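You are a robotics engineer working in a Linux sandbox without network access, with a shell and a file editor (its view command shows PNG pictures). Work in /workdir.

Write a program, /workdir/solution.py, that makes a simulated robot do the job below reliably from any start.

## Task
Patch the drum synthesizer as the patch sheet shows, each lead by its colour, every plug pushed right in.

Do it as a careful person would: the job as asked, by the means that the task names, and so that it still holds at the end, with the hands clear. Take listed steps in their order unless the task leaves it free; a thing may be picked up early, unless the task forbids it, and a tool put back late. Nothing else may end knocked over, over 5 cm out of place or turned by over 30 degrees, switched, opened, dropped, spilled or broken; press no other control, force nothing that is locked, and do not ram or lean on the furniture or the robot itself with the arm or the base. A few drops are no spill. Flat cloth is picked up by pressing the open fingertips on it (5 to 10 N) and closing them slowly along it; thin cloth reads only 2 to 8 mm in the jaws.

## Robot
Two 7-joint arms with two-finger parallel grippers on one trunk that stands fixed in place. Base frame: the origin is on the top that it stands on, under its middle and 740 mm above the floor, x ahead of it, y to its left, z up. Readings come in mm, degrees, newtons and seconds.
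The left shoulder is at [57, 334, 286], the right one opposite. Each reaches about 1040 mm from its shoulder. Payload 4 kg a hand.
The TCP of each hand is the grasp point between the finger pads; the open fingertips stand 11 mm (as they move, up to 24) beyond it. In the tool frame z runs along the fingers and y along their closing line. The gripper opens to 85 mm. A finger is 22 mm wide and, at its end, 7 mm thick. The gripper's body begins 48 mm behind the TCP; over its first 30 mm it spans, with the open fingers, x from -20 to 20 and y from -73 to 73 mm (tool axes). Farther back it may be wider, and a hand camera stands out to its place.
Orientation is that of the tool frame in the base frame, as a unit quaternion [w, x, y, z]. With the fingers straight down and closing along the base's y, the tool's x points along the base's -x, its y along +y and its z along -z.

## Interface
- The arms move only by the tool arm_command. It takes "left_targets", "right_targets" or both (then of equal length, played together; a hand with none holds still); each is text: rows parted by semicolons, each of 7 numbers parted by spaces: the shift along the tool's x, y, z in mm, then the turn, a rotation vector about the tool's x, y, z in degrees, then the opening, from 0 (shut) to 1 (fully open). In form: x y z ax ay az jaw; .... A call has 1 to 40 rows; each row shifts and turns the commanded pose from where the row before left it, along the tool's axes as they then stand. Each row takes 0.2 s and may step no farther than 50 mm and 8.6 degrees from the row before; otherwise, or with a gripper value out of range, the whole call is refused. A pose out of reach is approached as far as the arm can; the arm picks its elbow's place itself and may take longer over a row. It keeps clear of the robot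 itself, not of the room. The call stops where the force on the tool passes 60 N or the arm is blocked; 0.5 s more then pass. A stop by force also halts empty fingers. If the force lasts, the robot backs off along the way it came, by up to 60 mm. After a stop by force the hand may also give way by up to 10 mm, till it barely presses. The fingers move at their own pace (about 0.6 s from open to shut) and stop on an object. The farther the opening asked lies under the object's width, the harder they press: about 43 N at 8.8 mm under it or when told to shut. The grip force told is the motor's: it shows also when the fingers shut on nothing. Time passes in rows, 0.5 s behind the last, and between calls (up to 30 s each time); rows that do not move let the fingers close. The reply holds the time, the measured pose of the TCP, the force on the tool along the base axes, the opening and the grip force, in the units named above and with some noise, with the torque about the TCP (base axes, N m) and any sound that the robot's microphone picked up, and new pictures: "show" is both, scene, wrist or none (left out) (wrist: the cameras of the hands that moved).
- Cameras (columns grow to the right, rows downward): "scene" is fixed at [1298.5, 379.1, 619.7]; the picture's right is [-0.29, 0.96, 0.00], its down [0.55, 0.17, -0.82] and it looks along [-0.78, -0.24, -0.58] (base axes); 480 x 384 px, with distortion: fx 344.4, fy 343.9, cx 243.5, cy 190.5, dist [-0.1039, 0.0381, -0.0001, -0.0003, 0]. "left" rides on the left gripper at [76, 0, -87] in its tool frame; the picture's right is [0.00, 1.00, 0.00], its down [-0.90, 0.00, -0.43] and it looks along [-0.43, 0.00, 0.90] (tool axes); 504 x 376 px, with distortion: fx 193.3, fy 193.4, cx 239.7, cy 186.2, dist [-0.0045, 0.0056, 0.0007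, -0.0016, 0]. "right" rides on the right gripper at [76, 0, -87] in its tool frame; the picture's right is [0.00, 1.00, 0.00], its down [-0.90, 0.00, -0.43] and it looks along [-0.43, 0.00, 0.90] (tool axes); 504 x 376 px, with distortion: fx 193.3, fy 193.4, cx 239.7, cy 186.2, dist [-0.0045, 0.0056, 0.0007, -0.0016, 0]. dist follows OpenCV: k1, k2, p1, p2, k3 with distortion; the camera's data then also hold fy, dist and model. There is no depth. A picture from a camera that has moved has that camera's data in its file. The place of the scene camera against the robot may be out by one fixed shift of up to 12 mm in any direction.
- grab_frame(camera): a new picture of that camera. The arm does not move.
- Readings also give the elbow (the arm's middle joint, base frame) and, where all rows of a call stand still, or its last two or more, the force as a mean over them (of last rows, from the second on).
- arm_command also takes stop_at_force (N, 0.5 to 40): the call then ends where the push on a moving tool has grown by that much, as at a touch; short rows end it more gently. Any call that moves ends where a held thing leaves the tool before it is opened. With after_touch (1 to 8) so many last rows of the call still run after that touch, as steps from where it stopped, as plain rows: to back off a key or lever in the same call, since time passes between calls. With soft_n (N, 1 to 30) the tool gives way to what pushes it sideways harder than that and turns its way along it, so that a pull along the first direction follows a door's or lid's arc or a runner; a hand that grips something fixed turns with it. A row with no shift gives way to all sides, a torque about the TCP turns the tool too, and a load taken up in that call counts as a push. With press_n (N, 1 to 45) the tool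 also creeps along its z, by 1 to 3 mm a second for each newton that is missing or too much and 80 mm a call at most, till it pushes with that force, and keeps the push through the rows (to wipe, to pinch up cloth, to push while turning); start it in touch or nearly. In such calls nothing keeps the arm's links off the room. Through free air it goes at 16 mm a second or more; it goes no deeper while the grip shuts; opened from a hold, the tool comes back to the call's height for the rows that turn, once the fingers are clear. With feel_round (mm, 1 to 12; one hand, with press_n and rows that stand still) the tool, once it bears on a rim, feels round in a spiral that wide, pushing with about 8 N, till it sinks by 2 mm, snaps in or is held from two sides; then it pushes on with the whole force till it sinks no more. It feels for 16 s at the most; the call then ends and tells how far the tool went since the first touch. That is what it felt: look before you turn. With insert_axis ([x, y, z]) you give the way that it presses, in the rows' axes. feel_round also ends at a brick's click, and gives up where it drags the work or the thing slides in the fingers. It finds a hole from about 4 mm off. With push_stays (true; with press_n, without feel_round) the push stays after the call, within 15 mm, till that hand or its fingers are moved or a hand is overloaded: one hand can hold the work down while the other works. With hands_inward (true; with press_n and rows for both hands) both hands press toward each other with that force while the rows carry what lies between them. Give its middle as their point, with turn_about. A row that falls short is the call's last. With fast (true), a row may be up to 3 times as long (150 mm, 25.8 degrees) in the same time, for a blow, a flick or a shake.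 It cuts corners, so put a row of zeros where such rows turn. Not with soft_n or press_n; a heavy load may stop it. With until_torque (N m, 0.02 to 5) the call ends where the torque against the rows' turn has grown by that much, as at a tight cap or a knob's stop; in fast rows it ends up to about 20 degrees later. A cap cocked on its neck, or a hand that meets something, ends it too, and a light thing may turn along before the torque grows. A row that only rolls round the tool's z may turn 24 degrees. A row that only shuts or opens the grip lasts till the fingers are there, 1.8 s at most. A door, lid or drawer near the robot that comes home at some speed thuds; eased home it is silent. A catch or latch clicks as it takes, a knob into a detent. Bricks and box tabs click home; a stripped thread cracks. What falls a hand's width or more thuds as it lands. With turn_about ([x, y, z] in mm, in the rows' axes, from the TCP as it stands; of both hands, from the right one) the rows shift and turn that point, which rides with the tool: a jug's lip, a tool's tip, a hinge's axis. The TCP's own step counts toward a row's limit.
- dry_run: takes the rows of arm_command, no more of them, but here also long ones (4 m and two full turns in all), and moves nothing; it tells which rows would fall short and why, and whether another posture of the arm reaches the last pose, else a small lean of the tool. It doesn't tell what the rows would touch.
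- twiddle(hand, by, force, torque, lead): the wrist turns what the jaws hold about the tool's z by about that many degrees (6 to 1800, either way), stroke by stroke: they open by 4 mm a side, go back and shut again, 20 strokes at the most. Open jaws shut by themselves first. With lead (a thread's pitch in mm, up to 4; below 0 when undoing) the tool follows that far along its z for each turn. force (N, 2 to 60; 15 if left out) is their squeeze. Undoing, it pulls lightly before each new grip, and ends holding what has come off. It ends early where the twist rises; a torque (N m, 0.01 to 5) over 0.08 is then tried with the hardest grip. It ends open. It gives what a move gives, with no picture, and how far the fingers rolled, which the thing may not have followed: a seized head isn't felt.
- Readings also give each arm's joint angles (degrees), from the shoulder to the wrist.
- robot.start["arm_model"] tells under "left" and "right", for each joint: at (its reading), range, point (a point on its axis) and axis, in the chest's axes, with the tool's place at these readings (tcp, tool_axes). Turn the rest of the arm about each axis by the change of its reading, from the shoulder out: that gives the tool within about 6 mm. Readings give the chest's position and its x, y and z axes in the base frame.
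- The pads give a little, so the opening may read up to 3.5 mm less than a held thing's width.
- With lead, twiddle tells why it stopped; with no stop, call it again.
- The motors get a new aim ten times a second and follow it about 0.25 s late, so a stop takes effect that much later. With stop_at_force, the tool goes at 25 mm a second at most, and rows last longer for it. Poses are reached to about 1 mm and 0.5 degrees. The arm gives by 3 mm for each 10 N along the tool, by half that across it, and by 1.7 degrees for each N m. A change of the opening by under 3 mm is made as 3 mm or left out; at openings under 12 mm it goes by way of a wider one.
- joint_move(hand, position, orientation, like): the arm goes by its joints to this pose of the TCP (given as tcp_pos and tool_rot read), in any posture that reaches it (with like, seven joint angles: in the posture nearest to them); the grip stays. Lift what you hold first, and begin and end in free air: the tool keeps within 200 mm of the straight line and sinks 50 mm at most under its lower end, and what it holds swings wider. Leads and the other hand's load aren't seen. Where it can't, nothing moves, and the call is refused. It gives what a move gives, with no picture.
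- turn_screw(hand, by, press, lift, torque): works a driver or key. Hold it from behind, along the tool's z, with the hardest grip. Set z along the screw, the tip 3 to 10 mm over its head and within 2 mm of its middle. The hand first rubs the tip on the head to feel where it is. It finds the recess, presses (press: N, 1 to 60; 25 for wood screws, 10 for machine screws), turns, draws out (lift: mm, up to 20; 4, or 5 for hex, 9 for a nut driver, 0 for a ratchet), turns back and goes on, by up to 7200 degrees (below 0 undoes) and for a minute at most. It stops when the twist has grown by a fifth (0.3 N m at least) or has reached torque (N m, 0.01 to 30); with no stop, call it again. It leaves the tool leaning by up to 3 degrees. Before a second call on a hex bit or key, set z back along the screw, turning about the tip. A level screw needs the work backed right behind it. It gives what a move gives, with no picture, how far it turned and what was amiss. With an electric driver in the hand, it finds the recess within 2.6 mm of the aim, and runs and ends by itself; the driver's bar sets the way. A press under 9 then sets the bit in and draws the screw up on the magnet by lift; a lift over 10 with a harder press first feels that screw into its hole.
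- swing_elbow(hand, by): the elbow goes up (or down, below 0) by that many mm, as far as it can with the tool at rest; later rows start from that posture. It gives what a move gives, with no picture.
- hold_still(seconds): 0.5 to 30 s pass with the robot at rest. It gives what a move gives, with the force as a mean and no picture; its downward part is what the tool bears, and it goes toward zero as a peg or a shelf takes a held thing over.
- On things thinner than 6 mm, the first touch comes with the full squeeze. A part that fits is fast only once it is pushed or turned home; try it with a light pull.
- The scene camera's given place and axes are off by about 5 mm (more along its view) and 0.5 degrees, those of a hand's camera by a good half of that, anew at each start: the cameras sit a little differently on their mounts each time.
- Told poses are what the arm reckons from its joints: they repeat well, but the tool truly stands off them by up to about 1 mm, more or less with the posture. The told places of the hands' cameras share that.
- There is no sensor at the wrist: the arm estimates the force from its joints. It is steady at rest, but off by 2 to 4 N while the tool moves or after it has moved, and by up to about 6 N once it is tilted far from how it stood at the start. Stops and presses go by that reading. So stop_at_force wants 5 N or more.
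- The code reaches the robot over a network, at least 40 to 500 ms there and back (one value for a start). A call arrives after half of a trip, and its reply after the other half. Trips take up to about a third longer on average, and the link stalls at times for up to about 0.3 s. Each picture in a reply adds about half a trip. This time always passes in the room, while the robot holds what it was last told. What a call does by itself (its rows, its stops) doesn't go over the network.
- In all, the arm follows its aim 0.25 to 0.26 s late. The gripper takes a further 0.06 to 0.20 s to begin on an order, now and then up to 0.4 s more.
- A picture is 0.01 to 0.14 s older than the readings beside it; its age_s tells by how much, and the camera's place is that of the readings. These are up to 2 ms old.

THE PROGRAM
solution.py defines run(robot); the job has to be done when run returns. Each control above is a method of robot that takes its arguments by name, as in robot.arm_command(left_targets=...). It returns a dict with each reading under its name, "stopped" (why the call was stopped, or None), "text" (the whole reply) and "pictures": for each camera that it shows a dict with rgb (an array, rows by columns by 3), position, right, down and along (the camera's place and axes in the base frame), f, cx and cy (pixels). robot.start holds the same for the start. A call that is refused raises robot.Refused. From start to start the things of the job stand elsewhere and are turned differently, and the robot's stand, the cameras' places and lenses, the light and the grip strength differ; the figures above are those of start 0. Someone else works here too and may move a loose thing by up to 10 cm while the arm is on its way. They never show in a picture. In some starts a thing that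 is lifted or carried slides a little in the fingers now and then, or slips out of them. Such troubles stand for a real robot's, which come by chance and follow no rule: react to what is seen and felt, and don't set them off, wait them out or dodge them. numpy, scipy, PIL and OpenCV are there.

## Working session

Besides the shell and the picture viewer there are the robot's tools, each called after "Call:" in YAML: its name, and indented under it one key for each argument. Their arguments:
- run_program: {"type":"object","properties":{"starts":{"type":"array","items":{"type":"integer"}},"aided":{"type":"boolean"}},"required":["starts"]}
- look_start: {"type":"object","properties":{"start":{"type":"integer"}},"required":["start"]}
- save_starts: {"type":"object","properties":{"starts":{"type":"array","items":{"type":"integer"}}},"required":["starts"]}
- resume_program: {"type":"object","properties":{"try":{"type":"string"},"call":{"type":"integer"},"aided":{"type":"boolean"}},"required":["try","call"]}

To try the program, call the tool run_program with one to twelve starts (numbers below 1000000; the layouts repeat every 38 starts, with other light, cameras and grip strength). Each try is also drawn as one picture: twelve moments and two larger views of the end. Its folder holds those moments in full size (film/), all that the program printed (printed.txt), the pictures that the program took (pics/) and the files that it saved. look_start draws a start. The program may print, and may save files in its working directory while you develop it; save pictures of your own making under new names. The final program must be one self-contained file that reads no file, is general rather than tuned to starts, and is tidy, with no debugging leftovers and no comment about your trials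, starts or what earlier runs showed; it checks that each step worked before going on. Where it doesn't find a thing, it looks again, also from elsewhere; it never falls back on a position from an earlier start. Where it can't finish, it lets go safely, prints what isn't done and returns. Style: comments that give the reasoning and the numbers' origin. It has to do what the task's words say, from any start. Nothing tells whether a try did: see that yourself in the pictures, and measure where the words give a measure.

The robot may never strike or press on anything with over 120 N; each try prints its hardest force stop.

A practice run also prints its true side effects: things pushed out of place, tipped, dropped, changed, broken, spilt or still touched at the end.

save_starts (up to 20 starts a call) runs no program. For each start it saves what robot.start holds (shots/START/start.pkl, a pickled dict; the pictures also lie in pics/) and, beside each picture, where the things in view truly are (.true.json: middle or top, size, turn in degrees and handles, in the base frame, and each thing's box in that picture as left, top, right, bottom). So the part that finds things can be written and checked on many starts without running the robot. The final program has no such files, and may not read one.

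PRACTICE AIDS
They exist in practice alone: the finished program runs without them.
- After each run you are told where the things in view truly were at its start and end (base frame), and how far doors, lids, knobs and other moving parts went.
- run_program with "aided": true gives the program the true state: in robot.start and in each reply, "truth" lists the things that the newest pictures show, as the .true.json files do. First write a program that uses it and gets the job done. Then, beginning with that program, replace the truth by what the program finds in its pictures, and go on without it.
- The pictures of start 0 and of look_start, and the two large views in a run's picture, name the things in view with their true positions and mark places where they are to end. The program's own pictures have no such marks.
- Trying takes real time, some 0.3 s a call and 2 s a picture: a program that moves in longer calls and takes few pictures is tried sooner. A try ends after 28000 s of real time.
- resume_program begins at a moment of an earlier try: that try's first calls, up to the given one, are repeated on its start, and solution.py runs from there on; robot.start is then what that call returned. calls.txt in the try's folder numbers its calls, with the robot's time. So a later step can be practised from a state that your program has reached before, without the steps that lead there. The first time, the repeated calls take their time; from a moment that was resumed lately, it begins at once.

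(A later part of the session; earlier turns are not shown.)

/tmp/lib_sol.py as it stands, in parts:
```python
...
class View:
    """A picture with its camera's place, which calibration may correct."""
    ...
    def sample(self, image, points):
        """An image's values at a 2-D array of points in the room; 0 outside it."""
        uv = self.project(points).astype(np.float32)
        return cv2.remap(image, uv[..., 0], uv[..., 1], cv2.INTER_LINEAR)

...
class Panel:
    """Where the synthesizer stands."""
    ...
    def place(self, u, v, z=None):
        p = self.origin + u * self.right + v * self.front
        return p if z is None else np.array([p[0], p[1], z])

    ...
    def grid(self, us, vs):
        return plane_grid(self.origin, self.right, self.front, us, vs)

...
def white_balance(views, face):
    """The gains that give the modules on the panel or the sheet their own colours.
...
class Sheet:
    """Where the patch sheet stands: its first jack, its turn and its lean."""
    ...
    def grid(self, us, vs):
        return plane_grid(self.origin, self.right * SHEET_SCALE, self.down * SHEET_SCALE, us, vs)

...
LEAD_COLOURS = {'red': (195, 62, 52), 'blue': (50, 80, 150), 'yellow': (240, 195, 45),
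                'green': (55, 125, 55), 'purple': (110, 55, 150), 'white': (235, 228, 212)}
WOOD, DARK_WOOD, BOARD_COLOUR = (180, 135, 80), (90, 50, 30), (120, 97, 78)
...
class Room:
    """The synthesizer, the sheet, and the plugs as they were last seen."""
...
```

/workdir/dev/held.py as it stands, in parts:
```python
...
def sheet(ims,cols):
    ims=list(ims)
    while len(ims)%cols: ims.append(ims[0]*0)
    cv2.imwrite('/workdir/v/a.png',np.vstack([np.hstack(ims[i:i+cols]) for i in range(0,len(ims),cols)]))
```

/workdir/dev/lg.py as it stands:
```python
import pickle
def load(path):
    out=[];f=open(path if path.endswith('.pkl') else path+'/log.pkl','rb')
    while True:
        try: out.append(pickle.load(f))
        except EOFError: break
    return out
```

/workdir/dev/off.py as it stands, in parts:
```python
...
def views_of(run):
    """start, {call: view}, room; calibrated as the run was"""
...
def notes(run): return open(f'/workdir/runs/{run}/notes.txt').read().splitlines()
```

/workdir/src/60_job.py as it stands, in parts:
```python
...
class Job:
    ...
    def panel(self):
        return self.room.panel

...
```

Call:
run_program:
  starts: [1035,2023,9,2099,2096,2042,2081,2010,2047,2033,2055,2088]
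  aided: true

```text
start 1035: the program ran to its end; ended at 90 s after 53 calls; force stops 0; side effects: none; picture: runs/042_start1035/film.png
truly, at the start (base frame, mm): synth lead middle [585.0, 469.0, 3.0]; synth lead plug middle [682.0, 348.0, 7.0], turned 45.0 degrees; synth lead plug middle [677.0, 407.0, 7.0], turned 45.0 degrees; synth lead middle [453.0, 67.0, 14.0]; synth lead plug middle [546.0, -58.0, 18.0], turned 43.0 degrees; synth lead plug middle [542.0, 2.0, 18.0], turned 43.0 degrees; synth lead middle [343.0, -35.0, 14.0]; synth lead plug middle [436.0, -160.0, 18.0], turned 43.0 degrees; synth lead plug middle [432.0, -101.0, 18.0], turned 43.0 degrees; synth lead middle [398.0, 16.0, 14.0]; synth lead plug middle [491.0, -109.0, 18.0], turned 43.0 degrees; synth lead plug middle [487.0, -50.0, 18.0], turned 43.0 degrees; synth lead middle [578.0, 589.0, 3.0]; synth lead plug middle [672.0, 465.0, 7.0], turned 43.0 degrees; synth lead plug middle [668.0, 524.0, 7.0], turned 43.0 degrees; synth lead middle [288.0, -86.0, 14.0]
truly, at the end (base frame, mm): synth lead middle [585.0, 469.0, 3.0]; synth lead plug middle [682.0, 348.0, 7.0], turned 45.0 degrees; synth lead plug middle [677.0, 407.0, 7.0], turned 45.0 degrees; synth lead middle [453.0, 67.0, 14.0]; synth lead plug middle [546.0, -58.0, 18.0], turned 43.0 degrees; synth lead plug middle [542.0, 2.0, 18.0], turned 43.0 degrees; synth lead middle [343.0, -35.0, 14.0]; synth lead plug middle [436.0, -160.0, 18.0], turned 43.0 degrees; synth lead plug middle [432.0, -101.0, 18.0], turned 43.0 degrees; synth lead middle [398.0, 16.0, 14.0]; synth lead plug middle [491.0, -109.0, 18.0], turned 43.0 degrees; synth lead plug middle [487.0, -50.0, 18.0], turned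 43.0 degrees; synth lead middle [578.0, 589.0, 3.0]; synth lead plug middle [672.0, 465.0, 7.0], turned 43.0 degrees; synth lead plug middle [668.0, 524.0, 7.0], turned 43.0 degrees; synth lead middle [288.0, -86.0, 14.0]
0 troubles; SURVEY True {'r': 2, 'w': 0, 'y': 2, 'b': 0, 'g': 2, 'p': 0} [0.9300000071525574, 0.8600000143051147, 0.699999988079071] ; real 108 cpu 21

start 2023: the program ran to its end; ended at 78 s after 51 calls; force stops 0; side effects: none; picture: runs/042_start2023/film.png
truly, at the start (base frame, mm): synth lead middle [585.0, 469.0, 3.0]; synth lead plug middle [682.0, 348.0, 7.0], turned 45.0 degrees; synth lead plug middle [677.0, 407.0, 7.0], turned 45.0 degrees; synth lead middle [453.0, 67.0, 14.0]; synth lead plug middle [546.0, -58.0, 18.0], turned 43.0 degrees; synth lead plug middle [542.0, 2.0, 18.0], turned 43.0 degrees; synth lead middle [343.0, -35.0, 14.0]; synth lead plug middle [436.0, -160.0, 18.0], turned 43.0 degrees; synth lead plug middle [432.0, -101.0, 18.0], turned 43.0 degrees; synth lead middle [398.0, 16.0, 14.0]; synth lead plug middle [491.0, -109.0, 18.0], turned 43.0 degrees; synth lead plug middle [487.0, -49.0, 18.0], turned 43.0 degrees; synth lead middle [578.0, 589.0, 3.0]; synth lead plug middle [671.0, 465.0, 7.0], turned 43.0 degrees; synth lead plug middle [668.0, 525.0, 7.0], turned 43.0 degrees; synth lead middle [288.0, -86.0, 14.0]
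truly, at the end (base frame, mm): synth lead middle [585.0, 469.0, 3.0]; synth lead plug middle [682.0, 348.0, 7.0], turned 45.0 degrees; synth lead plug middle [677.0, 407.0, 7.0], turned 45.0 degrees; synth lead middle [453.0, 67.0, 14.0]; synth lead plug middle [546.0, -58.0, 18.0], turned 43.0 degrees; synth lead plug middle [542.0, 2.0, 18.0], turned 43.0 degrees; synth lead middle [343.0, -35.0, 14.0]; synth lead plug middle [436.0, -160.0, 18.0], turned 43.0 degrees; synth lead plug middle [432.0, -101.0, 18.0], turned 43.0 degrees; synth lead middle [398.0, 16.0, 14.0]; synth lead plug middle [491.0, -109.0, 18.0], turned 43.0 degrees; synth lead plug middle [487.0, -49.0, 18.0], turned 43.0 degrees; synth lead middle [578.0, 589.0, 3.0]; synth lead plug middle [671.0, 465.0, 7.0], turned 43.0 degrees; synth lead plug middle [668.0, 525.0, 7.0], turned 43.0 degrees; synth lead middle [288.0, -86.0, 14.0]
0 troubles; SURVEY True {'r': 2, 'w': 2, 'y': 2, 'b': 2, 'g': 2, 'p': 2} [0.9900000095367432, 0.9800000190734863, 0.9300000071525574] ; real 90 cpu 15

start 9: the program ran to its end; ended at 77 s after 51 calls; force stops 0; side effects: none; picture: runs/042_start9/film.png
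truly, at the start (base frame, mm): synth lead middle [585.0, 469.0, 3.0]; synth lead plug middle [682.0, 348.0, 7.0], turned 45.0 degrees; synth lead plug middle [677.0, 407.0, 7.0], turned 45.0 degrees; synth lead middle [453.0, 67.0, 14.0]; synth lead plug middle [546.0, -58.0, 18.0], turned 43.0 degrees; synth lead plug middle [542.0, 2.0, 18.0], turned 43.0 degrees; synth lead middle [343.0, -35.0, 14.0]; synth lead plug middle [436.0, -160.0, 18.0], turned 43.0 degrees; synth lead plug middle [432.0, -101.0, 18.0], turned 43.0 degrees; synth lead middle [398.0, 16.0, 14.0]; synth lead plug middle [491.0, -109.0, 18.0], turned 43.0 degrees; synth lead plug middle [487.0, -50.0, 18.0], turned 43.0 degrees; synth lead middle [578.0, 589.0, 3.0]; synth lead plug middle [672.0, 465.0, 7.0], turned 43.0 degrees; synth lead plug middle [668.0, 524.0, 7.0], turned 43.0 degrees; synth lead middle [288.0, -86.0, 14.0]
truly, at the end (base frame, mm): synth lead middle [585.0, 469.0, 3.0]; synth lead plug middle [682.0, 348.0, 7.0], turned 45.0 degrees; synth lead plug middle [677.0, 407.0, 7.0], turned 45.0 degrees; synth lead middle [453.0, 67.0, 14.0]; synth lead plug middle [546.0, -58.0, 18.0], turned 43.0 degrees; synth lead plug middle [542.0, 2.0, 18.0], turned 43.0 degrees; synth lead middle [343.0, -35.0, 14.0]; synth lead plug middle [436.0, -160.0, 18.0], turned 43.0 degrees; synth lead plug middle [432.0, -101.0, 18.0], turned 43.0 degrees; synth lead middle [398.0, 16.0, 14.0]; synth lead plug middle [491.0, -109.0, 18.0], turned 43.0 degrees; synth lead plug middle [487.0, -50.0, 18.0], turned 43.0 degrees; synth lead middle [578.0, 589.0, 3.0]; synth lead plug middle [672.0, 465.0, 7.0], turned 43.0 degrees; synth lead plug middle [668.0, 524.0, 7.0], turned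 43.0 degrees; synth lead middle [288.0, -86.0, 14.0]
0 troubles; SURVEY True {'r': 1, 'w': 2, 'y': 2, 'b': 2, 'g': 2, 'p': 2} [0.9800000190734863, 1.0099999904632568, 0.9599999785423279] ; real 95 cpu 15

start 2099: the program ran to its end; ended at 93 s after 51 calls; force stops 0; side effects: none; picture: runs/042_start2099/film.png
truly, at the start (base frame, mm): synth lead middle [585.0, 469.0, 3.0]; synth lead plug middle [682.0, 348.0, 7.0], turned 45.0 degrees; synth lead plug middle [677.0, 407.0, 7.0], turned 45.0 degrees; synth lead middle [453.0, 67.0, 14.0]; synth lead plug middle [546.0, -58.0, 18.0], turned 43.0 degrees; synth lead plug middle [542.0, 2.0, 18.0], turned 43.0 degrees; synth lead middle [343.0, -35.0, 14.0]; synth lead plug middle [436.0, -160.0, 18.0], turned 43.0 degrees; synth lead plug middle [432.0, -101.0, 18.0], turned 43.0 degrees; synth lead middle [398.0, 16.0, 14.0]; synth lead plug middle [491.0, -109.0, 18.0], turned 43.0 degrees; synth lead plug middle [487.0, -50.0, 18.0], turned 43.0 degrees; synth lead middle [578.0, 589.0, 3.0]; synth lead plug middle [672.0, 465.0, 7.0], turned 43.0 degrees; synth lead plug middle [668.0, 524.0, 7.0], turned 43.0 degrees; synth lead middle [288.0, -86.0, 14.0]
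truly, at the end (base frame, mm): synth lead middle [585.0, 469.0, 3.0]; synth lead plug middle [682.0, 348.0, 7.0], turned 45.0 degrees; synth lead plug middle [677.0, 407.0, 7.0], turned 45.0 degrees; synth lead middle [453.0, 67.0, 14.0]; synth lead plug middle [546.0, -58.0, 18.0], turned 43.0 degrees; synth lead plug middle [542.0, 2.0, 18.0], turned 43.0 degrees; synth lead middle [343.0, -35.0, 14.0]; synth lead plug middle [436.0, -160.0, 18.0], turned 43.0 degrees; synth lead plug middle [432.0, -101.0, 18.0], turned 43.0 degrees; synth lead middle [398.0, 16.0, 14.0]; synth lead plug middle [491.0, -109.0, 18.0], turned 43.0 degrees; synth lead plug middle [487.0, -50.0, 18.0], turned 43.0 degrees; synth lead middle [578.0, 589.0, 3.0]; synth lead plug middle [672.0, 465.0, 7.0], turned 43.0 degrees; synth lead plug middle [668.0, 524.0, 7.0], turned 43.0 degrees; synth lead middle [288.0, -86.0, 14.0]
0 troubles; SURVEY True {'r': 2, 'w': 2, 'y': 2, 'b': 2, 'g': 2, 'p': 2} [0.9300000071525574, 0.8799999952316284, 0.8100000023841858] ; real 93 cpu 15

start 2096: the program ran to its end; ended at 64 s after 51 calls; force stops 0; side effects: none; picture: runs/042_start2096/film.png
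truly, at the start (base frame, mm): synth lead middle [548.0, 500.0, 3.0]; synth lead plug middle [648.0, 382.0, 7.0], turned 46.0 degrees; synth lead plug middle [641.0, 441.0, 7.0], turned 46.0 degrees; synth lead middle [446.0, 72.0, 14.0]; synth lead plug middle [539.0, -52.0, 18.0], turned 44.0 degrees; synth lead plug middle [535.0, 8.0, 18.0], turned 43.0 degrees; synth lead middle [337.0, -31.0, 14.0]; synth lead plug middle [430.0, -155.0, 18.0], turned 44.0 degrees; synth lead plug middle [426.0, -95.0, 18.0], turned 43.0 degrees; synth lead middle [391.0, 21.0, 14.0]; synth lead plug middle [485.0, -103.0, 18.0], turned 44.0 degrees; synth lead plug middle [481.0, -44.0, 18.0], turned 43.0 degrees; synth lead middle [605.0, 560.0, 3.0]; synth lead plug middle [712.0, 448.0, 7.0], turned 50.0 degrees; synth lead plug middle [702.0, 507.0, 7.0], turned 50.0 degrees; synth lead middle [282.0, -82.0, 14.0]
truly, at the end (base frame, mm): synth lead middle [548.0, 500.0, 3.0]; synth lead plug middle [648.0, 382.0, 7.0], turned 46.0 degrees; synth lead plug middle [641.0, 441.0, 7.0], turned 46.0 degrees; synth lead middle [446.0, 72.0, 14.0]; synth lead plug middle [539.0, -52.0, 18.0], turned 44.0 degrees; synth lead plug middle [535.0, 8.0, 18.0], turned 43.0 degrees; synth lead middle [337.0, -31.0, 14.0]; synth lead plug middle [430.0, -155.0, 18.0], turned 44.0 degrees; synth lead plug middle [426.0, -95.0, 18.0], turned 43.0 degrees; synth lead middle [391.0, 21.0, 14.0]; synth lead plug middle [485.0, -103.0, 18.0], turned 44.0 degrees; synth lead plug middle [481.0, -44.0, 18.0], turned 43.0 degrees; synth lead middle [605.0, 560.0, 3.0]; synth lead plug middle [712.0, 448.0, 7.0], turned 50.0 degrees; synth lead plug middle [702.0, 507.0, 7.0], turned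 50.0 degrees; synth lead middle [282.0, -82.0, 14.0]
0 troubles; SURVEY True {'r': 1, 'w': 2, 'y': 2, 'b': 2, 'g': 2, 'p': 2} [1.100000023841858, 1.100000023841858, 1.0] ; real 84 cpu 15

start 2042: the program ran to its end; ended at 73 s after 51 calls; force stops 0; side effects: none; picture: runs/042_start2042/film.png
truly, at the start (base frame, mm): synth lead middle [498.0, 495.0, 4.0]; synth lead plug middle [631.0, 412.0, 7.0], turned 64.0 degrees; synth lead plug middle [601.0, 465.0, 7.0], turned 62.0 degrees; synth lead middle [444.0, 58.0, 14.0]; synth lead plug middle [538.0, -65.0, 18.0], turned 44.0 degrees; synth lead plug middle [533.0, -5.0, 18.0], turned 44.0 degrees; synth lead middle [335.0, -45.0, 14.0]; synth lead plug middle [430.0, -169.0, 18.0], turned 44.0 degrees; synth lead plug middle [425.0, -109.0, 18.0], turned 44.0 degrees; synth lead middle [390.0, 6.0, 14.0]; synth lead plug middle [484.0, -117.0, 18.0], turned 44.0 degrees; synth lead plug middle [479.0, -57.0, 18.0], turned 44.0 degrees; synth lead middle [604.0, 460.0, 3.0]; synth lead plug middle [743.0, 391.0, 7.0], turned 69.0 degrees; synth lead plug middle [712.0, 443.0, 7.0], turned 69.0 degrees; synth lead middle [281.0, -97.0, 14.0]
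truly, at the end (base frame, mm): synth lead middle [498.0, 495.0, 4.0]; synth lead plug middle [631.0, 412.0, 7.0], turned 64.0 degrees; synth lead plug middle [601.0, 465.0, 7.0], turned 62.0 degrees; synth lead middle [444.0, 58.0, 14.0]; synth lead plug middle [538.0, -65.0, 18.0], turned 44.0 degrees; synth lead plug middle [533.0, -5.0, 18.0], turned 44.0 degrees; synth lead middle [335.0, -45.0, 14.0]; synth lead plug middle [430.0, -169.0, 18.0], turned 44.0 degrees; synth lead plug middle [425.0, -109.0, 18.0], turned 44.0 degrees; synth lead middle [390.0, 6.0, 14.0]; synth lead plug middle [484.0, -117.0, 18.0], turned 44.0 degrees; synth lead plug middle [479.0, -57.0, 18.0], turned 44.0 degrees; synth lead middle [604.0, 460.0, 3.0]; synth lead plug middle [743.0, 391.0, 7.0], turned 69.0 degrees; synth lead plug middle [712.0, 443.0, 7.0], turned 69.0 degrees; synth lead middle [281.0, -97.0, 14.0]
0 troubles; SURVEY True {'r': 2, 'w': 2, 'y': 2, 'b': 2, 'g': 2, 'p': 2} [1.2599999904632568, 1.2400000095367432, 1.2200000286102295] ; real 92 cpu 14

start 2081: the program ran to its end; ended at 80 s after 51 calls; force stops 0; side effects: none; picture: runs/042_start2081/film.png
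truly, at the start (base frame, mm): synth lead middle [538.0, 488.0, 3.0]; synth lead plug middle [654.0, 384.0, 7.0], turned 54.0 degrees; synth lead plug middle [638.0, 442.0, 7.0], turned 54.0 degrees; synth lead middle [445.0, 75.0, 14.0]; synth lead plug middle [540.0, -47.0, 18.0], turned 44.0 degrees; synth lead plug middle [535.0, 12.0, 18.0], turned 44.0 degrees; synth lead middle [337.0, -29.0, 14.0]; synth lead plug middle [433.0, -152.0, 18.0], turned 44.0 degrees; synth lead plug middle [428.0, -93.0, 18.0], turned 44.0 degrees; synth lead middle [391.0, 23.0, 14.0]; synth lead plug middle [486.0, -100.0, 18.0], turned 44.0 degrees; synth lead plug middle [481.0, -40.0, 18.0], turned 44.0 degrees; synth lead middle [596.0, 553.0, 3.0]; synth lead plug middle [724.0, 465.0, 7.0], turned 62.0 degrees; synth lead plug middle [701.0, 520.0, 7.0], turned 62.0 degrees; synth lead middle [283.0, -82.0, 14.0]
truly, at the end (base frame, mm): synth lead middle [538.0, 488.0, 3.0]; synth lead plug middle [654.0, 384.0, 7.0], turned 54.0 degrees; synth lead plug middle [638.0, 442.0, 7.0], turned 54.0 degrees; synth lead middle [445.0, 75.0, 14.0]; synth lead plug middle [540.0, -47.0, 18.0], turned 44.0 degrees; synth lead plug middle [535.0, 12.0, 18.0], turned 44.0 degrees; synth lead middle [337.0, -29.0, 14.0]; synth lead plug middle [433.0, -152.0, 18.0], turned 44.0 degrees; synth lead plug middle [428.0, -93.0, 18.0], turned 44.0 degrees; synth lead middle [391.0, 23.0, 14.0]; synth lead plug middle [486.0, -100.0, 18.0], turned 44.0 degrees; synth lead plug middle [481.0, -40.0, 18.0], turned 44.0 degrees; synth lead middle [596.0, 553.0, 3.0]; synth lead plug middle [724.0, 465.0, 7.0], turned 62.0 degrees; synth lead plug middle [701.0, 520.0, 7.0], turned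 62.0 degrees; synth lead middle [283.0, -82.0, 14.0]
0 troubles; SURVEY True {'r': 2, 'w': 2, 'y': 2, 'b': 2, 'g': 2, 'p': 2} [0.9399999976158142, 0.8899999856948853, 0.8399999737739563] ; real 91 cpu 15

start 2010: the program ran to its end; ended at 80 s after 52 calls; force stops 0; side effects: none; picture: runs/042_start2010/film.png
truly, at the start (base frame, mm): synth lead middle [534.0, 528.0, 3.0]; synth lead plug middle [631.0, 407.0, 7.0], turned 45.0 degrees; synth lead plug middle [626.0, 467.0, 7.0], turned 45.0 degrees; synth lead middle [442.0, 61.0, 14.0]; synth lead plug middle [533.0, -64.0, 18.0], turned 42.0 degrees; synth lead plug middle [530.0, -5.0, 18.0], turned 42.0 degrees; synth lead middle [331.0, -39.0, 14.0]; synth lead plug middle [422.0, -165.0, 18.0], turned 42.0 degrees; synth lead plug middle [419.0, -106.0, 18.0], turned 42.0 degrees; synth lead middle [387.0, 11.0, 14.0]; synth lead plug middle [477.0, -115.0, 18.0], turned 42.0 degrees; synth lead plug middle [475.0, -55.0, 18.0], turned 42.0 degrees; synth lead middle [639.0, 515.0, 3.0]; synth lead plug middle [729.0, 389.0, 7.0], turned 42.0 degrees; synth lead plug middle [726.0, 448.0, 7.0], turned 42.0 degrees; synth lead middle [275.0, -89.0, 14.0]
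truly, at the end (base frame, mm): synth lead middle [534.0, 528.0, 3.0]; synth lead plug middle [631.0, 407.0, 7.0], turned 45.0 degrees; synth lead plug middle [626.0, 467.0, 7.0], turned 45.0 degrees; synth lead middle [442.0, 61.0, 14.0]; synth lead plug middle [533.0, -64.0, 18.0], turned 42.0 degrees; synth lead plug middle [530.0, -5.0, 18.0], turned 42.0 degrees; synth lead middle [331.0, -39.0, 14.0]; synth lead plug middle [422.0, -165.0, 18.0], turned 42.0 degrees; synth lead plug middle [419.0, -106.0, 18.0], turned 42.0 degrees; synth lead middle [387.0, 11.0, 14.0]; synth lead plug middle [477.0, -115.0, 18.0], turned 42.0 degrees; synth lead plug middle [475.0, -55.0, 18.0], turned 42.0 degrees; synth lead middle [639.0, 515.0, 3.0]; synth lead plug middle [729.0, 389.0, 7.0], turned 42.0 degrees; synth lead plug middle [726.0, 448.0, 7.0], turned 42.0 degrees; synth lead middle [275.0, -89.0, 14.0]
0 troubles; SURVEY True {'r': 1, 'w': 2, 'y': 2, 'b': 2, 'g': 2, 'p': 2} [1.0099999904632568, 0.9599999785423279, 0.8700000047683716] ; real 100 cpu 16

start 2047: the program ran to its end; ended at 74 s after 52 calls; force stops 0; side effects: none; picture: runs/042_start2047/film.png
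truly, at the start (base frame, mm): synth lead middle [526.0, 452.0, 3.0]; synth lead plug middle [665.0, 382.0, 7.0], turned 70.0 degrees; synth lead plug middle [635.0, 434.0, 7.0], turned 70.0 degrees; synth lead middle [438.0, 55.0, 14.0]; synth lead plug middle [537.0, -65.0, 18.0], turned 46.0 degrees; synth lead plug middle [530.0, -6.0, 18.0], turned 46.0 degrees; synth lead middle [333.0, -53.0, 14.0]; synth lead plug middle [432.0, -173.0, 18.0], turned 46.0 degrees; synth lead plug middle [425.0, -113.0, 18.0], turned 46.0 degrees; synth lead middle [386.0, 1.0, 14.0]; synth lead plug middle [484.0, -119.0, 18.0], turned 46.0 degrees; synth lead plug middle [478.0, -60.0, 18.0], turned 46.0 degrees; synth lead middle [571.0, 560.0, 3.0]; synth lead plug middle [688.0, 458.0, 7.0], turned 55.0 degrees; synth lead plug middle [672.0, 515.0, 7.0], turned 55.0 degrees; synth lead middle [281.0, -106.0, 14.0]
truly, at the end (base frame, mm): synth lead middle [526.0, 452.0, 3.0]; synth lead plug middle [665.0, 382.0, 7.0], turned 70.0 degrees; synth lead plug middle [635.0, 434.0, 7.0], turned 70.0 degrees; synth lead middle [438.0, 55.0, 14.0]; synth lead plug middle [537.0, -65.0, 18.0], turned 46.0 degrees; synth lead plug middle [530.0, -6.0, 18.0], turned 46.0 degrees; synth lead middle [333.0, -53.0, 14.0]; synth lead plug middle [432.0, -173.0, 18.0], turned 46.0 degrees; synth lead plug middle [425.0, -113.0, 18.0], turned 46.0 degrees; synth lead middle [386.0, 1.0, 14.0]; synth lead plug middle [484.0, -119.0, 18.0], turned 46.0 degrees; synth lead plug middle [478.0, -60.0, 18.0], turned 46.0 degrees; synth lead middle [571.0, 560.0, 3.0]; synth lead plug middle [688.0, 458.0, 7.0], turned 55.0 degrees; synth lead plug middle [672.0, 515.0, 7.0], turned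 55.0 degrees; synth lead middle [281.0, -106.0, 14.0]
0 troubles; SURVEY True {'r': 2, 'w': 2, 'y': 2, 'b': 2, 'g': 2, 'p': 2} [1.0, 0.8600000143051147, 0.7300000190734863] ; real 92 cpu 15

start 2033: the program ran to its end; ended at 90 s after 52 calls; force stops 0; side effects: none; picture: runs/042_start2033/film.png
truly, at the start (base frame, mm): synth lead middle [258.0, 543.0, 3.0]; synth lead plug middle [408.0, 504.0, 7.0], turned 81.0 degrees; synth lead plug middle [369.0, 548.0, 7.0], turned 81.0 degrees; synth lead middle [462.0, 132.0, 14.0]; synth lead plug middle [616.0, 117.0, 18.0], turned 91.0 degrees; synth lead plug middle [570.0, 154.0, 18.0], turned 91.0 degrees; synth lead middle [463.0, -18.0, 14.0]; synth lead plug middle [618.0, -33.0, 18.0], turned 91.0 degrees; synth lead plug middle [572.0, 4.0, 18.0], turned 91.0 degrees; synth lead middle [463.0, 57.0, 14.0]; synth lead plug middle [617.0, 42.0, 18.0], turned 91.0 degrees; synth lead plug middle [571.0, 79.0, 18.0], turned 91.0 degrees; synth lead middle [259.0, 629.0, 3.0]; synth lead plug middle [414.0, 624.0, 7.0], turned 95.0 degrees; synth lead plug middle [365.0, 658.0, 7.0], turned 95.0 degrees; synth lead middle [464.0, -93.0, 14.0]
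truly, at the end (base frame, mm): synth lead middle [258.0, 543.0, 3.0]; synth lead plug middle [408.0, 504.0, 7.0], turned 81.0 degrees; synth lead plug middle [369.0, 548.0, 7.0], turned 81.0 degrees; synth lead middle [462.0, 132.0, 14.0]; synth lead plug middle [616.0, 117.0, 18.0], turned 91.0 degrees; synth lead plug middle [570.0, 154.0, 18.0], turned 91.0 degrees; synth lead middle [463.0, -18.0, 14.0]; synth lead plug middle [618.0, -33.0, 18.0], turned 91.0 degrees; synth lead plug middle [572.0, 4.0, 18.0], turned 91.0 degrees; synth lead middle [463.0, 57.0, 14.0]; synth lead plug middle [617.0, 42.0, 18.0], turned 91.0 degrees; synth lead plug middle [571.0, 79.0, 18.0], turned 91.0 degrees; synth lead middle [259.0, 629.0, 3.0]; synth lead plug middle [414.0, 624.0, 7.0], turned 95.0 degrees; synth lead plug middle [365.0, 658.0, 7.0], turned 95.0 degrees; synth lead middle [464.0, -93.0, 14.0]
0 troubles; SURVEY True {'r': 2, 'w': 2, 'y': 2, 'b': 2, 'g': 2, 'p': 2} [1.149999976158142, 1.1100000143051147, 1.059999942779541] ; real 100 cpu 14

start 2055: the program ran to its end; ended at 60 s after 51 calls; force stops 0; side effects: none; picture: runs/042_start2055/film.png
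truly, at the start (base frame, mm): synth lead middle [523.0, 461.0, 3.0]; synth lead plug middle [647.0, 367.0, 7.0], turned 59.0 degrees; synth lead plug middle [627.0, 423.0, 7.0], turned 59.0 degrees; synth lead middle [426.0, 53.0, 14.0]; synth lead plug middle [524.0, -66.0, 18.0], turned 46.0 degrees; synth lead plug middle [518.0, -7.0, 18.0], turned 46.0 degrees; synth lead middle [321.0, -54.0, 14.0]; synth lead plug middle [419.0, -174.0, 18.0], turned 46.0 degrees; synth lead plug middle [413.0, -115.0, 18.0], turned 46.0 degrees; synth lead middle [373.0, 0.0, 14.0]; synth lead plug middle [472.0, -120.0, 18.0], turned 46.0 degrees; synth lead plug middle [465.0, -61.0, 18.0], turned 46.0 degrees; synth lead middle [592.0, 531.0, 3.0]; synth lead plug middle [723.0, 448.0, 7.0], turned 64.0 degrees; synth lead plug middle [699.0, 502.0, 7.0], turned 64.0 degrees; synth lead middle [268.0, -108.0, 14.0]
truly, at the end (base frame, mm): synth lead middle [523.0, 461.0, 3.0]; synth lead plug middle [647.0, 367.0, 7.0], turned 59.0 degrees; synth lead plug middle [627.0, 423.0, 7.0], turned 59.0 degrees; synth lead middle [426.0, 53.0, 14.0]; synth lead plug middle [524.0, -66.0, 18.0], turned 46.0 degrees; synth lead plug middle [518.0, -7.0, 18.0], turned 46.0 degrees; synth lead middle [321.0, -54.0, 14.0]; synth lead plug middle [419.0, -174.0, 18.0], turned 46.0 degrees; synth lead plug middle [413.0, -115.0, 18.0], turned 46.0 degrees; synth lead middle [373.0, 0.0, 14.0]; synth lead plug middle [472.0, -120.0, 18.0], turned 46.0 degrees; synth lead plug middle [465.0, -61.0, 18.0], turned 46.0 degrees; synth lead middle [592.0, 531.0, 3.0]; synth lead plug middle [723.0, 448.0, 7.0], turned 64.0 degrees; synth lead plug middle [699.0, 502.0, 7.0], turned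 64.0 degrees; synth lead middle [268.0, -108.0, 14.0]
0 troubles; SURVEY True {'r': 2, 'w': 2, 'y': 2, 'b': 2, 'g': 2, 'p': 2} [1.0499999523162842, 1.0499999523162842, 1.0399999618530273] ; real 72 cpu 15

start 2088: the program ran to its end; ended at 71 s after 51 calls; force stops 0; side effects: none; picture: runs/042_start2088/film.png
truly, at the start (base frame, mm): synth lead middle [490.0, 488.0, 5.0]; synth lead plug middle [623.0, 406.0, 7.0], turned -126.0 degrees; synth lead plug middle [591.0, 496.0, 7.0], turned -82.0 degrees; synth lead middle [438.0, 72.0, 14.0]; synth lead plug middle [536.0, -49.0, 18.0], turned 45.0 degrees; synth lead plug middle [530.0, 11.0, 18.0], turned 45.0 degrees; synth lead middle [332.0, -34.0, 14.0]; synth lead plug middle [430.0, -155.0, 18.0], turned 45.0 degrees; synth lead plug middle [424.0, -96.0, 18.0], turned 45.0 degrees; synth lead middle [386.0, 19.0, 14.0]; synth lead plug middle [483.0, -102.0, 18.0], turned 45.0 degrees; synth lead plug middle [477.0, -43.0, 18.0], turned 45.0 degrees; synth lead middle [587.0, 570.0, 3.0]; synth lead plug middle [698.0, 465.0, 7.0], turned 53.0 degrees; synth lead plug middle [684.0, 515.0, 7.0], turned 54.0 degrees; synth lead middle [279.0, -87.0, 14.0]
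truly, at the end (base frame, mm): synth lead middle [490.0, 488.0, 5.0]; synth lead plug middle [623.0, 406.0, 7.0], turned -126.0 degrees; synth lead plug middle [591.0, 496.0, 7.0], turned -82.0 degrees; synth lead middle [438.0, 72.0, 14.0]; synth lead plug middle [536.0, -49.0, 18.0], turned 45.0 degrees; synth lead plug middle [530.0, 11.0, 18.0], turned 45.0 degrees; synth lead middle [332.0, -34.0, 14.0]; synth lead plug middle [430.0, -155.0, 18.0], turned 45.0 degrees; synth lead plug middle [424.0, -96.0, 18.0], turned 45.0 degrees; synth lead middle [386.0, 19.0, 14.0]; synth lead plug middle [483.0, -102.0, 18.0], turned 45.0 degrees; synth lead plug middle [477.0, -43.0, 18.0], turned 45.0 degrees; synth lead middle [587.0, 570.0, 3.0]; synth lead plug middle [698.0, 465.0, 7.0], turned 53.0 degrees; synth lead plug middle [684.0, 515.0, 7.0], turned 54.0 degrees; synth lead middle [279.0, -87.0, 14.0]
0 troubles; SURVEY True {'r': 2, 'w': 2, 'y': 2, 'b': 2, 'g': 2, 'p': 2} [1.100000023841858, 1.1100000143051147, 1.0700000524520874] ; real 93 cpu 14
```

```bash
cd /workdir/dev; cat > t_q.py <<'E'
from off import *
from PIL import Image
run=sys.argv[1]
st,V,room=views_of(run)
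ks=[k for k in V if V[k].name!='scene'][-6:]
print(list(V))
ims=[np.asarray(V[k].lens['rgb']) for k in ks]
a=np.vstack([np.hstack(ims[:3]),np.hstack(ims[3:])])
b=np.clip(np.hstack([V[k].rgb for k in (ks[0],ks[4],ks[5])]),0,255).astype(np.uint8)
Image.fromarray(np.vstack([a,b])).save('../v/a.png')
v=V[ks[-1]];raw=np.asarray(v.lens['rgb'],np.float32)
for u,vv,name in ((-125,144,'blue'),(-199,144,'green'),(-274,144,'yellow'),(-348,144,'purple'),(-200,180,'board')):
    P=room.panel.place(u,vv,18)
    print(name,v.sample(raw,P[None,None])[0,0],v.sample(v.rgb,P[None,None])[0,0],LEAD_COLOURS.get(name,BOARD_COLOUR))
E
python t_q.py 042_start1035
```

```text
[3, 4, 5, 14, 19, 26, 34, 44, 53]
blue [101.  128.  204.6] [ 94.1 110.4 143.2] (50, 80, 150)
green [121.9 190.6 127.1] [113.6 164.5  89. ] (55, 125, 55)
yellow [255.  248.6 109.5] [237.6 214.5  76.6] (240, 195, 45)
purple [142.2  97.1 175.4] [132.5  83.7 122.8] (110, 55, 150)
board [239.7 230.9 218.3] [223.4 199.2 152.8] (120, 97, 78)
```

View /workdir/v/a.png

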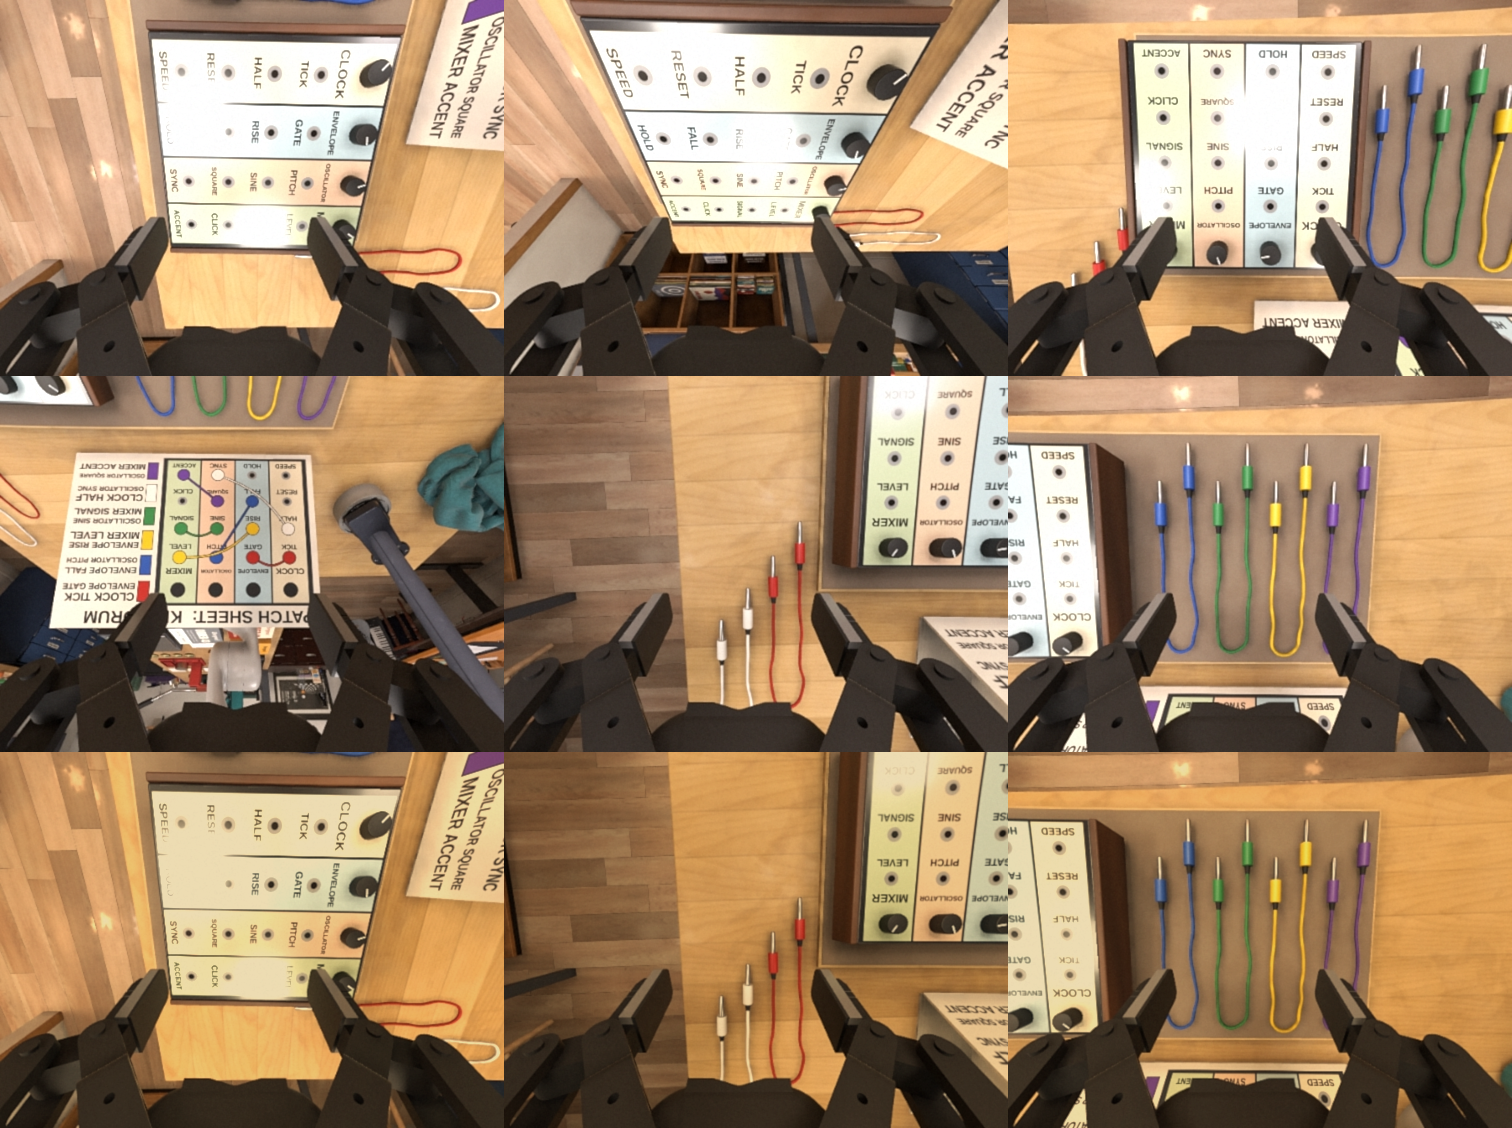

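```bash
cd /workdir; ls -d runs/*/ | sed 's/_start.*//' | sort | uniq -c | tail -22; du -sh runs/03[0-4]*/log.pkl runs/04*/log.pkl 2>/dev/null | head -60 | awk '{printf "%s %s; ", $1,$2}'; cat dev/rec.py
```

```text
      6 runs/018
      1 runs/019
      1 runs/020
      3 runs/021
     10 runs/022
      1 runs/023
     10 runs/024
     12 runs/025
      1 runs/026
      1 runs/027
      1 runs/028
      1 runs/029
     12 runs/030
      1 runs/031
      1 runs/032
      5 runs/033
      6 runs/034
     12 runs/035
     12 runs/041
     12 runs/042
42M runs/030_start60/log.pkl; 45M runs/030_start61/log.pkl; 44M runs/030_start62/log.pkl; 7.6M runs/030_start64/log.pkl; 52M runs/030_start65/log.pkl; 45M runs/030_start67/log.pkl; 47M runs/030_start68/log.pkl; 41M runs/030_start70/log.pkl; 57M runs/030_start71/log.pkl; 49M runs/030_start85/log.pkl; 46M runs/030_start92/log.pkl; 44M runs/030_start96/log.pkl; 27M runs/031_start65/log.pkl; 9.6M runs/032_start65/log.pkl; 5.1M runs/033_start376/log.pkl; 5.1M runs/033_start377/log.pkl; 5.1M runs/033_start378/log.pkl; 5.1M runs/033_start379/log.pkl; 5.1M runs/033_start64/log.pkl; 4.4M runs/041_start1035/log.pkl; 5.7M runs/041_start2000/log.pkl; 6.2M runs/041_start2006/log.pkl; 6.7M runs/041_start2012/log.pkl; 5.7M runs/041_start2014/log.pkl; 5.6M runs/041_start2020/log.pkl; 5.7M runs/041_start2021/log.pkl; 5.7M runs/041_start2026/log.pkl; 5.7M runs/041_start2049/log.pkl; 5.7M runs/041_start2060/log.pkl; 5.6M runs/041_start2069/log.pkl; 5.6M runs/041_start2074/log.pkl; 6.7M runs/042_start1035/log.pkl; 5.7M runs/042_start2010/log.pkl; 5.7M runs/042_start2023/log.pkl; 5.7M runs/042_start2033/log.pkl; 5.7M runs/042_start2042/log.pkl; 5.7M runs/042_start2047/log.pkl; 5.7M runs/042_start2055/log.pkl; 5.7M runs/042_start2081/log.pkl; 5.7M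 runs/042_start2088/log.pkl; 5.7M runs/042_start2096/log.pkl; 5.7M runs/042_start2099/log.pkl; 5.7M runs/042_start9/log.pkl; 

import pickle as _pk, time as _tm, traceback as _tb, base64 as _b64, zlib as _zl
_R=[None]
def note(*a):
    def f(x):
        if isinstance(x,(float,np.floating)): return '%.2f'%x
        return str(x).replace('array','').replace('\n',' ').replace('np.float64','')
    r=_R[0];print('#%d %.0fs'%(r.n,r.t) if r else '',*[f(x) for x in a],flush=True)
def _why():
    import sys;return sys.exc_info()[1]
class _Rec:
    def __init__(s,robot):
        s._r=robot;s.start=robot.start;s.Refused=robot.Refused;s._f=open('log.pkl','wb');s._put('start',{},robot.start);s.n=0;s.t=0;_R[0]=s
    def _put(s,n,k,r): _pk.dump((n,k,r),s._f);s._f.flush()
    def __getattr__(s,n):
        f=getattr(s._r,n)
        def g(**k):
            s.n+=1
            try: r=f(**k)
            except s.Refused as e: s._put(n,k,{'refused':str(e)});raise
            s.t=r.get('time',s.t);s._put(n,k,r);return r
        return g
def _pan(p): return (p.origin.tolist(),float(p.yaw))
def _dump(j):
    r=j.room
    return dict(panel=_pan(r.panel),board=_pan(r.board),sheet=(r.sheet.origin.tolist(),float(r.sheet.yaw),float(r.sheet.lean)),seated=dict(r.seated),
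      lying={c:[(p.middle.tolist(),p.axis.tolist()) for p in P] for c,P in r.lying.items()},tried=[(a.tolist(),b) for a,b in j.tried],
      patch=j.patch,where={c:p.tolist() for c,p in j.whereabouts.items()},setbacks=dict(j.setbacks),yaws={k:float(v) for k,v in j.entry_yaws.items()},home={k:float(v) for k,v in j.home.items()},
      arms=[(a.name,a.mount.tolist(),a.gains.tolist(),float(a.opening)) for a in (j.hand,j.idle)])
def _load(j,d):
    r=j.room=Room(Panel(*d['panel']));r.board=Panel(*d['board']);r.sheet=Sheet(*d['sheet']);r.seated=d['seated']
    r.lying={c:[Plug(np.array(a),np.array(b)) for a,b in P] for c,P in d['lying'].items()};j.tried=[(np.array(a),b) for a,b in d.get('tried',[])]
    j.patch=d['patch'];j.entry_yaws=d.get('yaws',{k:-140.0 for k in d['seated']});j.whereabouts={c:np.array(p) for c,p in d['where'].items()};j.setbacks.update(d.get('setbacks',{}));j.home=d['home'] if isinstance(d['home'],dict) else {k:-1.0 for k in d['home']}
    for a,(n,m,g,o) in zip((j.hand,j.idle),d['arms']): a.mount=np.array(m);a.gains=np.array(g,np.float32);a.opening=o
_STATE=None
_plug_one=Job.plug_one
def _po(j,colour):
    open('states.txt','a').write('%d %s %r\n'%(_R[0].n,colour,_dump(j)));note('=== step',colour)
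    return _plug_one(j,colour)
Job.plug_one=_po
_inspect=Job.inspect
def _in(j,*a):
    open('states.txt','a').write('%d %s %r\n'%(_R[0].n,'inspect',_dump(j)));note('=== inspect')
    return _inspect(j,*a)
Job.inspect=_in
_prep=Job.prepare
Job.prepare=lambda j:_load(j,_STATE) if _STATE else _prep(j)
_run=run
def run(robot):
    np.set_printoptions(precision=1,suppress=True,linewidth=250)
    import sys,io
    out=sys.stdout;sys.stdout=open('notes.txt','w')
    t=_tm.time();c=_tm.process_time()
    try: _run(_Rec(robot))
    except SystemExit: pass
    except Exception: print(_tb.format_exc())
    finally:
        sys.stdout.close();sys.stdout=out;lines=open('notes.txt').read().splitlines()
        print(sum('TROUBLE' in l for l in lines),'troubles;',' / '.join(l for l in lines if not l.startswith('#'))[-400:],'; real %.0f cpu %.0f'%(_tm.time()-t,_tm.process_time()-c))
```

```bash
cd /workdir/dev; cat > mkwb.py <<'E'
from off import *
import os,re
D={}
for d in sorted(glob.glob('/workdir/runs/0[234]*/')):
    run=d.split('/')[-2]
    if not all(os.path.exists(d+f) for f in ('log.pkl','states.txt','notes.txt')): continue
    N=notes(run)
    pn=[int(l.split()[0][1:]) for l in N if re.match(r'#\d+ \d+s panel',l)]
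    sk=[int(l.split()[0][1:]) for l in N if re.match(r'#\d+ \d+s stock',l)]
    if not pn or not sk: continue
    try: st,V,room=views_of(run)
    except Exception as e: print(run,e);continue
    cal=[V[k] for k in V if k<=pn[-1] and V[k].name!='scene'][-3:]
    aft=[V[k] for k in V if pn[-1]<k<=sk[0] and V[k].name!='scene']
    if len(aft)!=3: print(run,len(aft));continue
    D[run]=dict(views=[(v.name,v.lens,v.mount,v.seen.astype(np.uint8)) for v in cal+aft],panel=(room.panel.origin,room.panel.yaw),sheet=(room.sheet.origin,room.sheet.yaw,room.sheet.lean))
pickle.dump(D,open('/tmp/wb.pkl','wb'));print(len(D))
E
python mkwb.py; cat > wb.py <<'E'
from off import *
D=pickle.load(open('/tmp/wb.pkl','rb'))
def get(run,g=1):
    d=D[run];out=[]
    for n,l,m,s in d['views']:
        v=View(n,l,g,m);v.seen=s.astype(np.float32);out.append(v)
    room=Room(Panel(*d['panel']));room.sheet=Sheet(*d['sheet'])
    return out,room
E
cat > t_q.py <<'E'
from wb import *
np.set_printoptions(precision=2)
for run in D:
    V,room=get(run)
    a=white_balance(V[:3],room.panel);b=white_balance([V[3]],room.sheet)
    steps=np.arange(4);grid=room.panel.grid(np.add.outer(steps*56,(-18,18)).ravel(),steps*46)
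    clip=np.mean([(v.sample(v.rgb,grid).max(-1)>248).mean() for v in V[:3]])
    print(run,'%.2f %.2f'%(a[1],b[1]),np.log(a/a[1])[::2],np.log(b/b[1])[::2],'clip %.2f'%clip)
E
python t_q.py
```

```text
69
021_start19 0.96 1.23 [-0.02  0.02] [-0.09  0.11] clip 0.49
021_start25 1.13 1.75 [ 0.05 -0.07] [-0.02 -0.  ] clip 0.00
021_start4 0.86 1.10 [ 0.08 -0.11] [-0.03 -0.02] clip 0.73
022_start0 0.98 1.44 [-0.01 -0.03] [-0.07  0.08] clip 0.23
022_start1 0.92 1.20 [ 0.06 -0.08] [-0.02 -0.  ] clip 0.21
022_start10 0.94 1.47 [ 0.05 -0.1 ] [ 0.01 -0.04] clip 0.14
022_start14 0.88 1.27 [ 0.06 -0.04] [-0.05  0.05] clip 0.57
022_start19 1.01 1.20 [-0.03  0.02] [-0.09  0.1 ] clip 0.21
022_start25 1.14 1.79 [ 0.04 -0.07] [-0.02 -0.01] clip 0.00
022_start28 0.93 1.41 [ 0.08 -0.11] [-0.03 -0.02] clip 0.16
022_start31 1.18 1.77 [0.02 0.  ] [-0.01  0.07] clip 0.03
022_start4 0.86 1.10 [ 0.08 -0.1 ] [-0.03 -0.01] clip 0.74
022_start7 1.03 1.82 [-0.02 -0.  ] [-0.06  0.04] clip 0.11
024_start1 0.91 1.21 [ 0.04 -0.09] [-0.01 -0.03] clip 0.46
024_start10 0.97 1.40 [ 0.03 -0.11] [ 0.01 -0.03] clip 0.09
024_start2 0.96 1.35 [ 0.01 -0.05] [-0.04 -0.03] clip 0.16
024_start28 0.91 1.42 [ 0.08 -0.12] [-0.02 -0.01] clip 0.29
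024_start3 1.01 1.50 [ 0.1  -0.11] [ 0.04 -0.05] clip 0.07
024_start31 1.21 1.75 [ 0.02 -0.  ] [-0.02  0.07] clip 0.00
024_start5 1.08 1.81 [-0.01 -0.02] [-0.06  0.03] clip 0.05
024_start6 0.86 1.25 [ 0.07 -0.13] [-0.05  0.01] clip 0.78
024_start7 1.14 1.65 [-0.03 -0.01] [-0.06  0.04] clip 0.04
024_start8 0.93 1.43 [ 0.06 -0.08] [-0.04 -0.01] clip 0.08
025_start47 0.97 1.43 [ 0.04 -0.07] [-0.    0.02] clip 0.02
025_start49 1.01 1.35 [ 0.04 -0.08] [-0.04  0.02] clip 0.00
025_start50 1.00 1.47 [ 0.03 -0.09] [-0.06 -0.01] clip 0.06
025_start51 0.87 1.20 [ 0.08 -0.13] [-0.04 -0.07] clip 0.41
025_start53 0.95 1.19 [ 0.02 -0.03] [-0.06  0.03] clip 0.28
025_start54 1.04 1.40 [ 0.02 -0.09] [-0.03 -0.02] clip 0.04
025_start55 0.88 1.13 [ 0.08 -0.1 ] [ 0.01 -0.01] clip 0.32
025_start56 0.93 1.29 [ 0.01 -0.03] [-0.06  0.05] clip 0.55
025_start57 0.95 1.38 [ 0.03 -0.08] [-0.   -0.02] clip 0.19
025_start58 0.89 1.14 [ 0.05 -0.06] [-0.07  0.05] clip 0.51
025_start59 1.12 1.43 [ 0.12 -0.1 ] [ 0.09 -0.05] clip 0.00
025_start63 1.09 1.72 [-0.04 -0.01] [-0.09  0.06] clip 0.02
030_start60 1.20 1.70 [-0.08  0.  ] [-0.11  0.08] clip 0.00
030_start61 1.06 1.72 [-0.03 -0.03] [-0.05  0.06] clip 0.04
030_start62 1.04 1.41 [ 0.06 -0.09] [ 0.02 -0.02] clip 0.12
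030_start65 0.98 1.09 [ 0.05 -0.05] [-0.02  0.02] clip 0.10
030_start67 0.93 1.15 [ 0.03 -0.09] [-0. -0.] clip 0.40
030_start68 1.04 1.63 [ 0.01 -0.05] [-0.05 -0.  ] clip 0.06
030_start70 1.01 1.39 [ 0.05 -0.05] [-0.03 -0.01] clip 0.05
030_start71 0.87 1.29 [ 0.07 -0.04] [-0.09  0.07] clip 0.72
030_start85 0.96 1.36 [-0.02 -0.03] [-0.1   0.06] clip 0.45
030_start92 1.25 1.78 [ 0.06 -0.13] [ 0.02 -0.08] clip 0.00
030_start96 0.97 1.44 [ 0.02 -0.09] [-0.02 -0.02] clip 0.19
041_start2000 1.54 2.98 [ 0.03 -0.08] [-0.02 -0.04] clip 0.00
041_start2006 1.03 1.38 [-0.01 -0.  ] [-0.09  0.06] clip 0.00
041_start2012 0.87 1.28 [ 0.14 -0.18] [ 0.06 -0.08] clip 0.46
041_start2014 0.86 1.16 [ 0.08 -0.08] [-0.04 -0.01] clip 0.71
041_start2020 0.95 1.32 [ 0.   -0.02] [-0.06  0.04] clip 0.40
041_start2021 0.96 1.39 [ 0.04 -0.03] [-0.04  0.02] clip 0.07
041_start2026 0.96 1.37 [ 0.02 -0.03] [-0.06  0.05] clip 0.22
041_start2049 1.15 1.92 [ 0.04 -0.12] [-0.03 -0.  ] clip 0.01
041_start2060 1.03 1.62 [-0.02 -0.04] [-0.08  0.03] clip 0.16
041_start2069 0.97 1.27 [-0.03 -0.03] [-0.13  0.05] clip 0.50
041_start2074 0.88 1.24 [ 0.06 -0.04] [-0.06 -0.  ] clip 0.54
042_start1035 0.86 1.05 [ 0.08 -0.21] [-0.07  0.02] clip 0.97
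042_start2010 0.96 1.42 [ 0.05 -0.1 ] [-0.   -0.05] clip 0.24
042_start2023 0.98 1.39 [ 0.01 -0.06] [-0.05  0.02] clip 0.14
042_start2033 1.11 1.33 [ 0.03 -0.04] [0.02 0.02] clip 0.01
042_start2042 1.24 2.01 [ 0.02 -0.01] [-0.02  0.06] clip 0.00
042_start2047 0.86 1.15 [ 0.15 -0.16] [ 0.07 -0.08] clip 0.56
042_start2055 1.06 1.41 [-0.   -0.02] [-0.08  0.04] clip 0.06
042_start2081 0.89 1.32 [ 0.05 -0.07] [ 0.   -0.02] clip 0.47
042_start2088 1.11 1.50 [-0.01 -0.04] [-0.06  0.05] clip 0.03
042_start2096 1.10 1.71 [-0.  -0.1] [-0.07 -0.03] clip 0.00
042_start2099 0.88 1.18 [ 0.06 -0.09] [-0.02 -0.02] clip 0.66
042_start9 1.01 1.53 [-0.03 -0.04] [-0.08  0.03] clip 0.22
```

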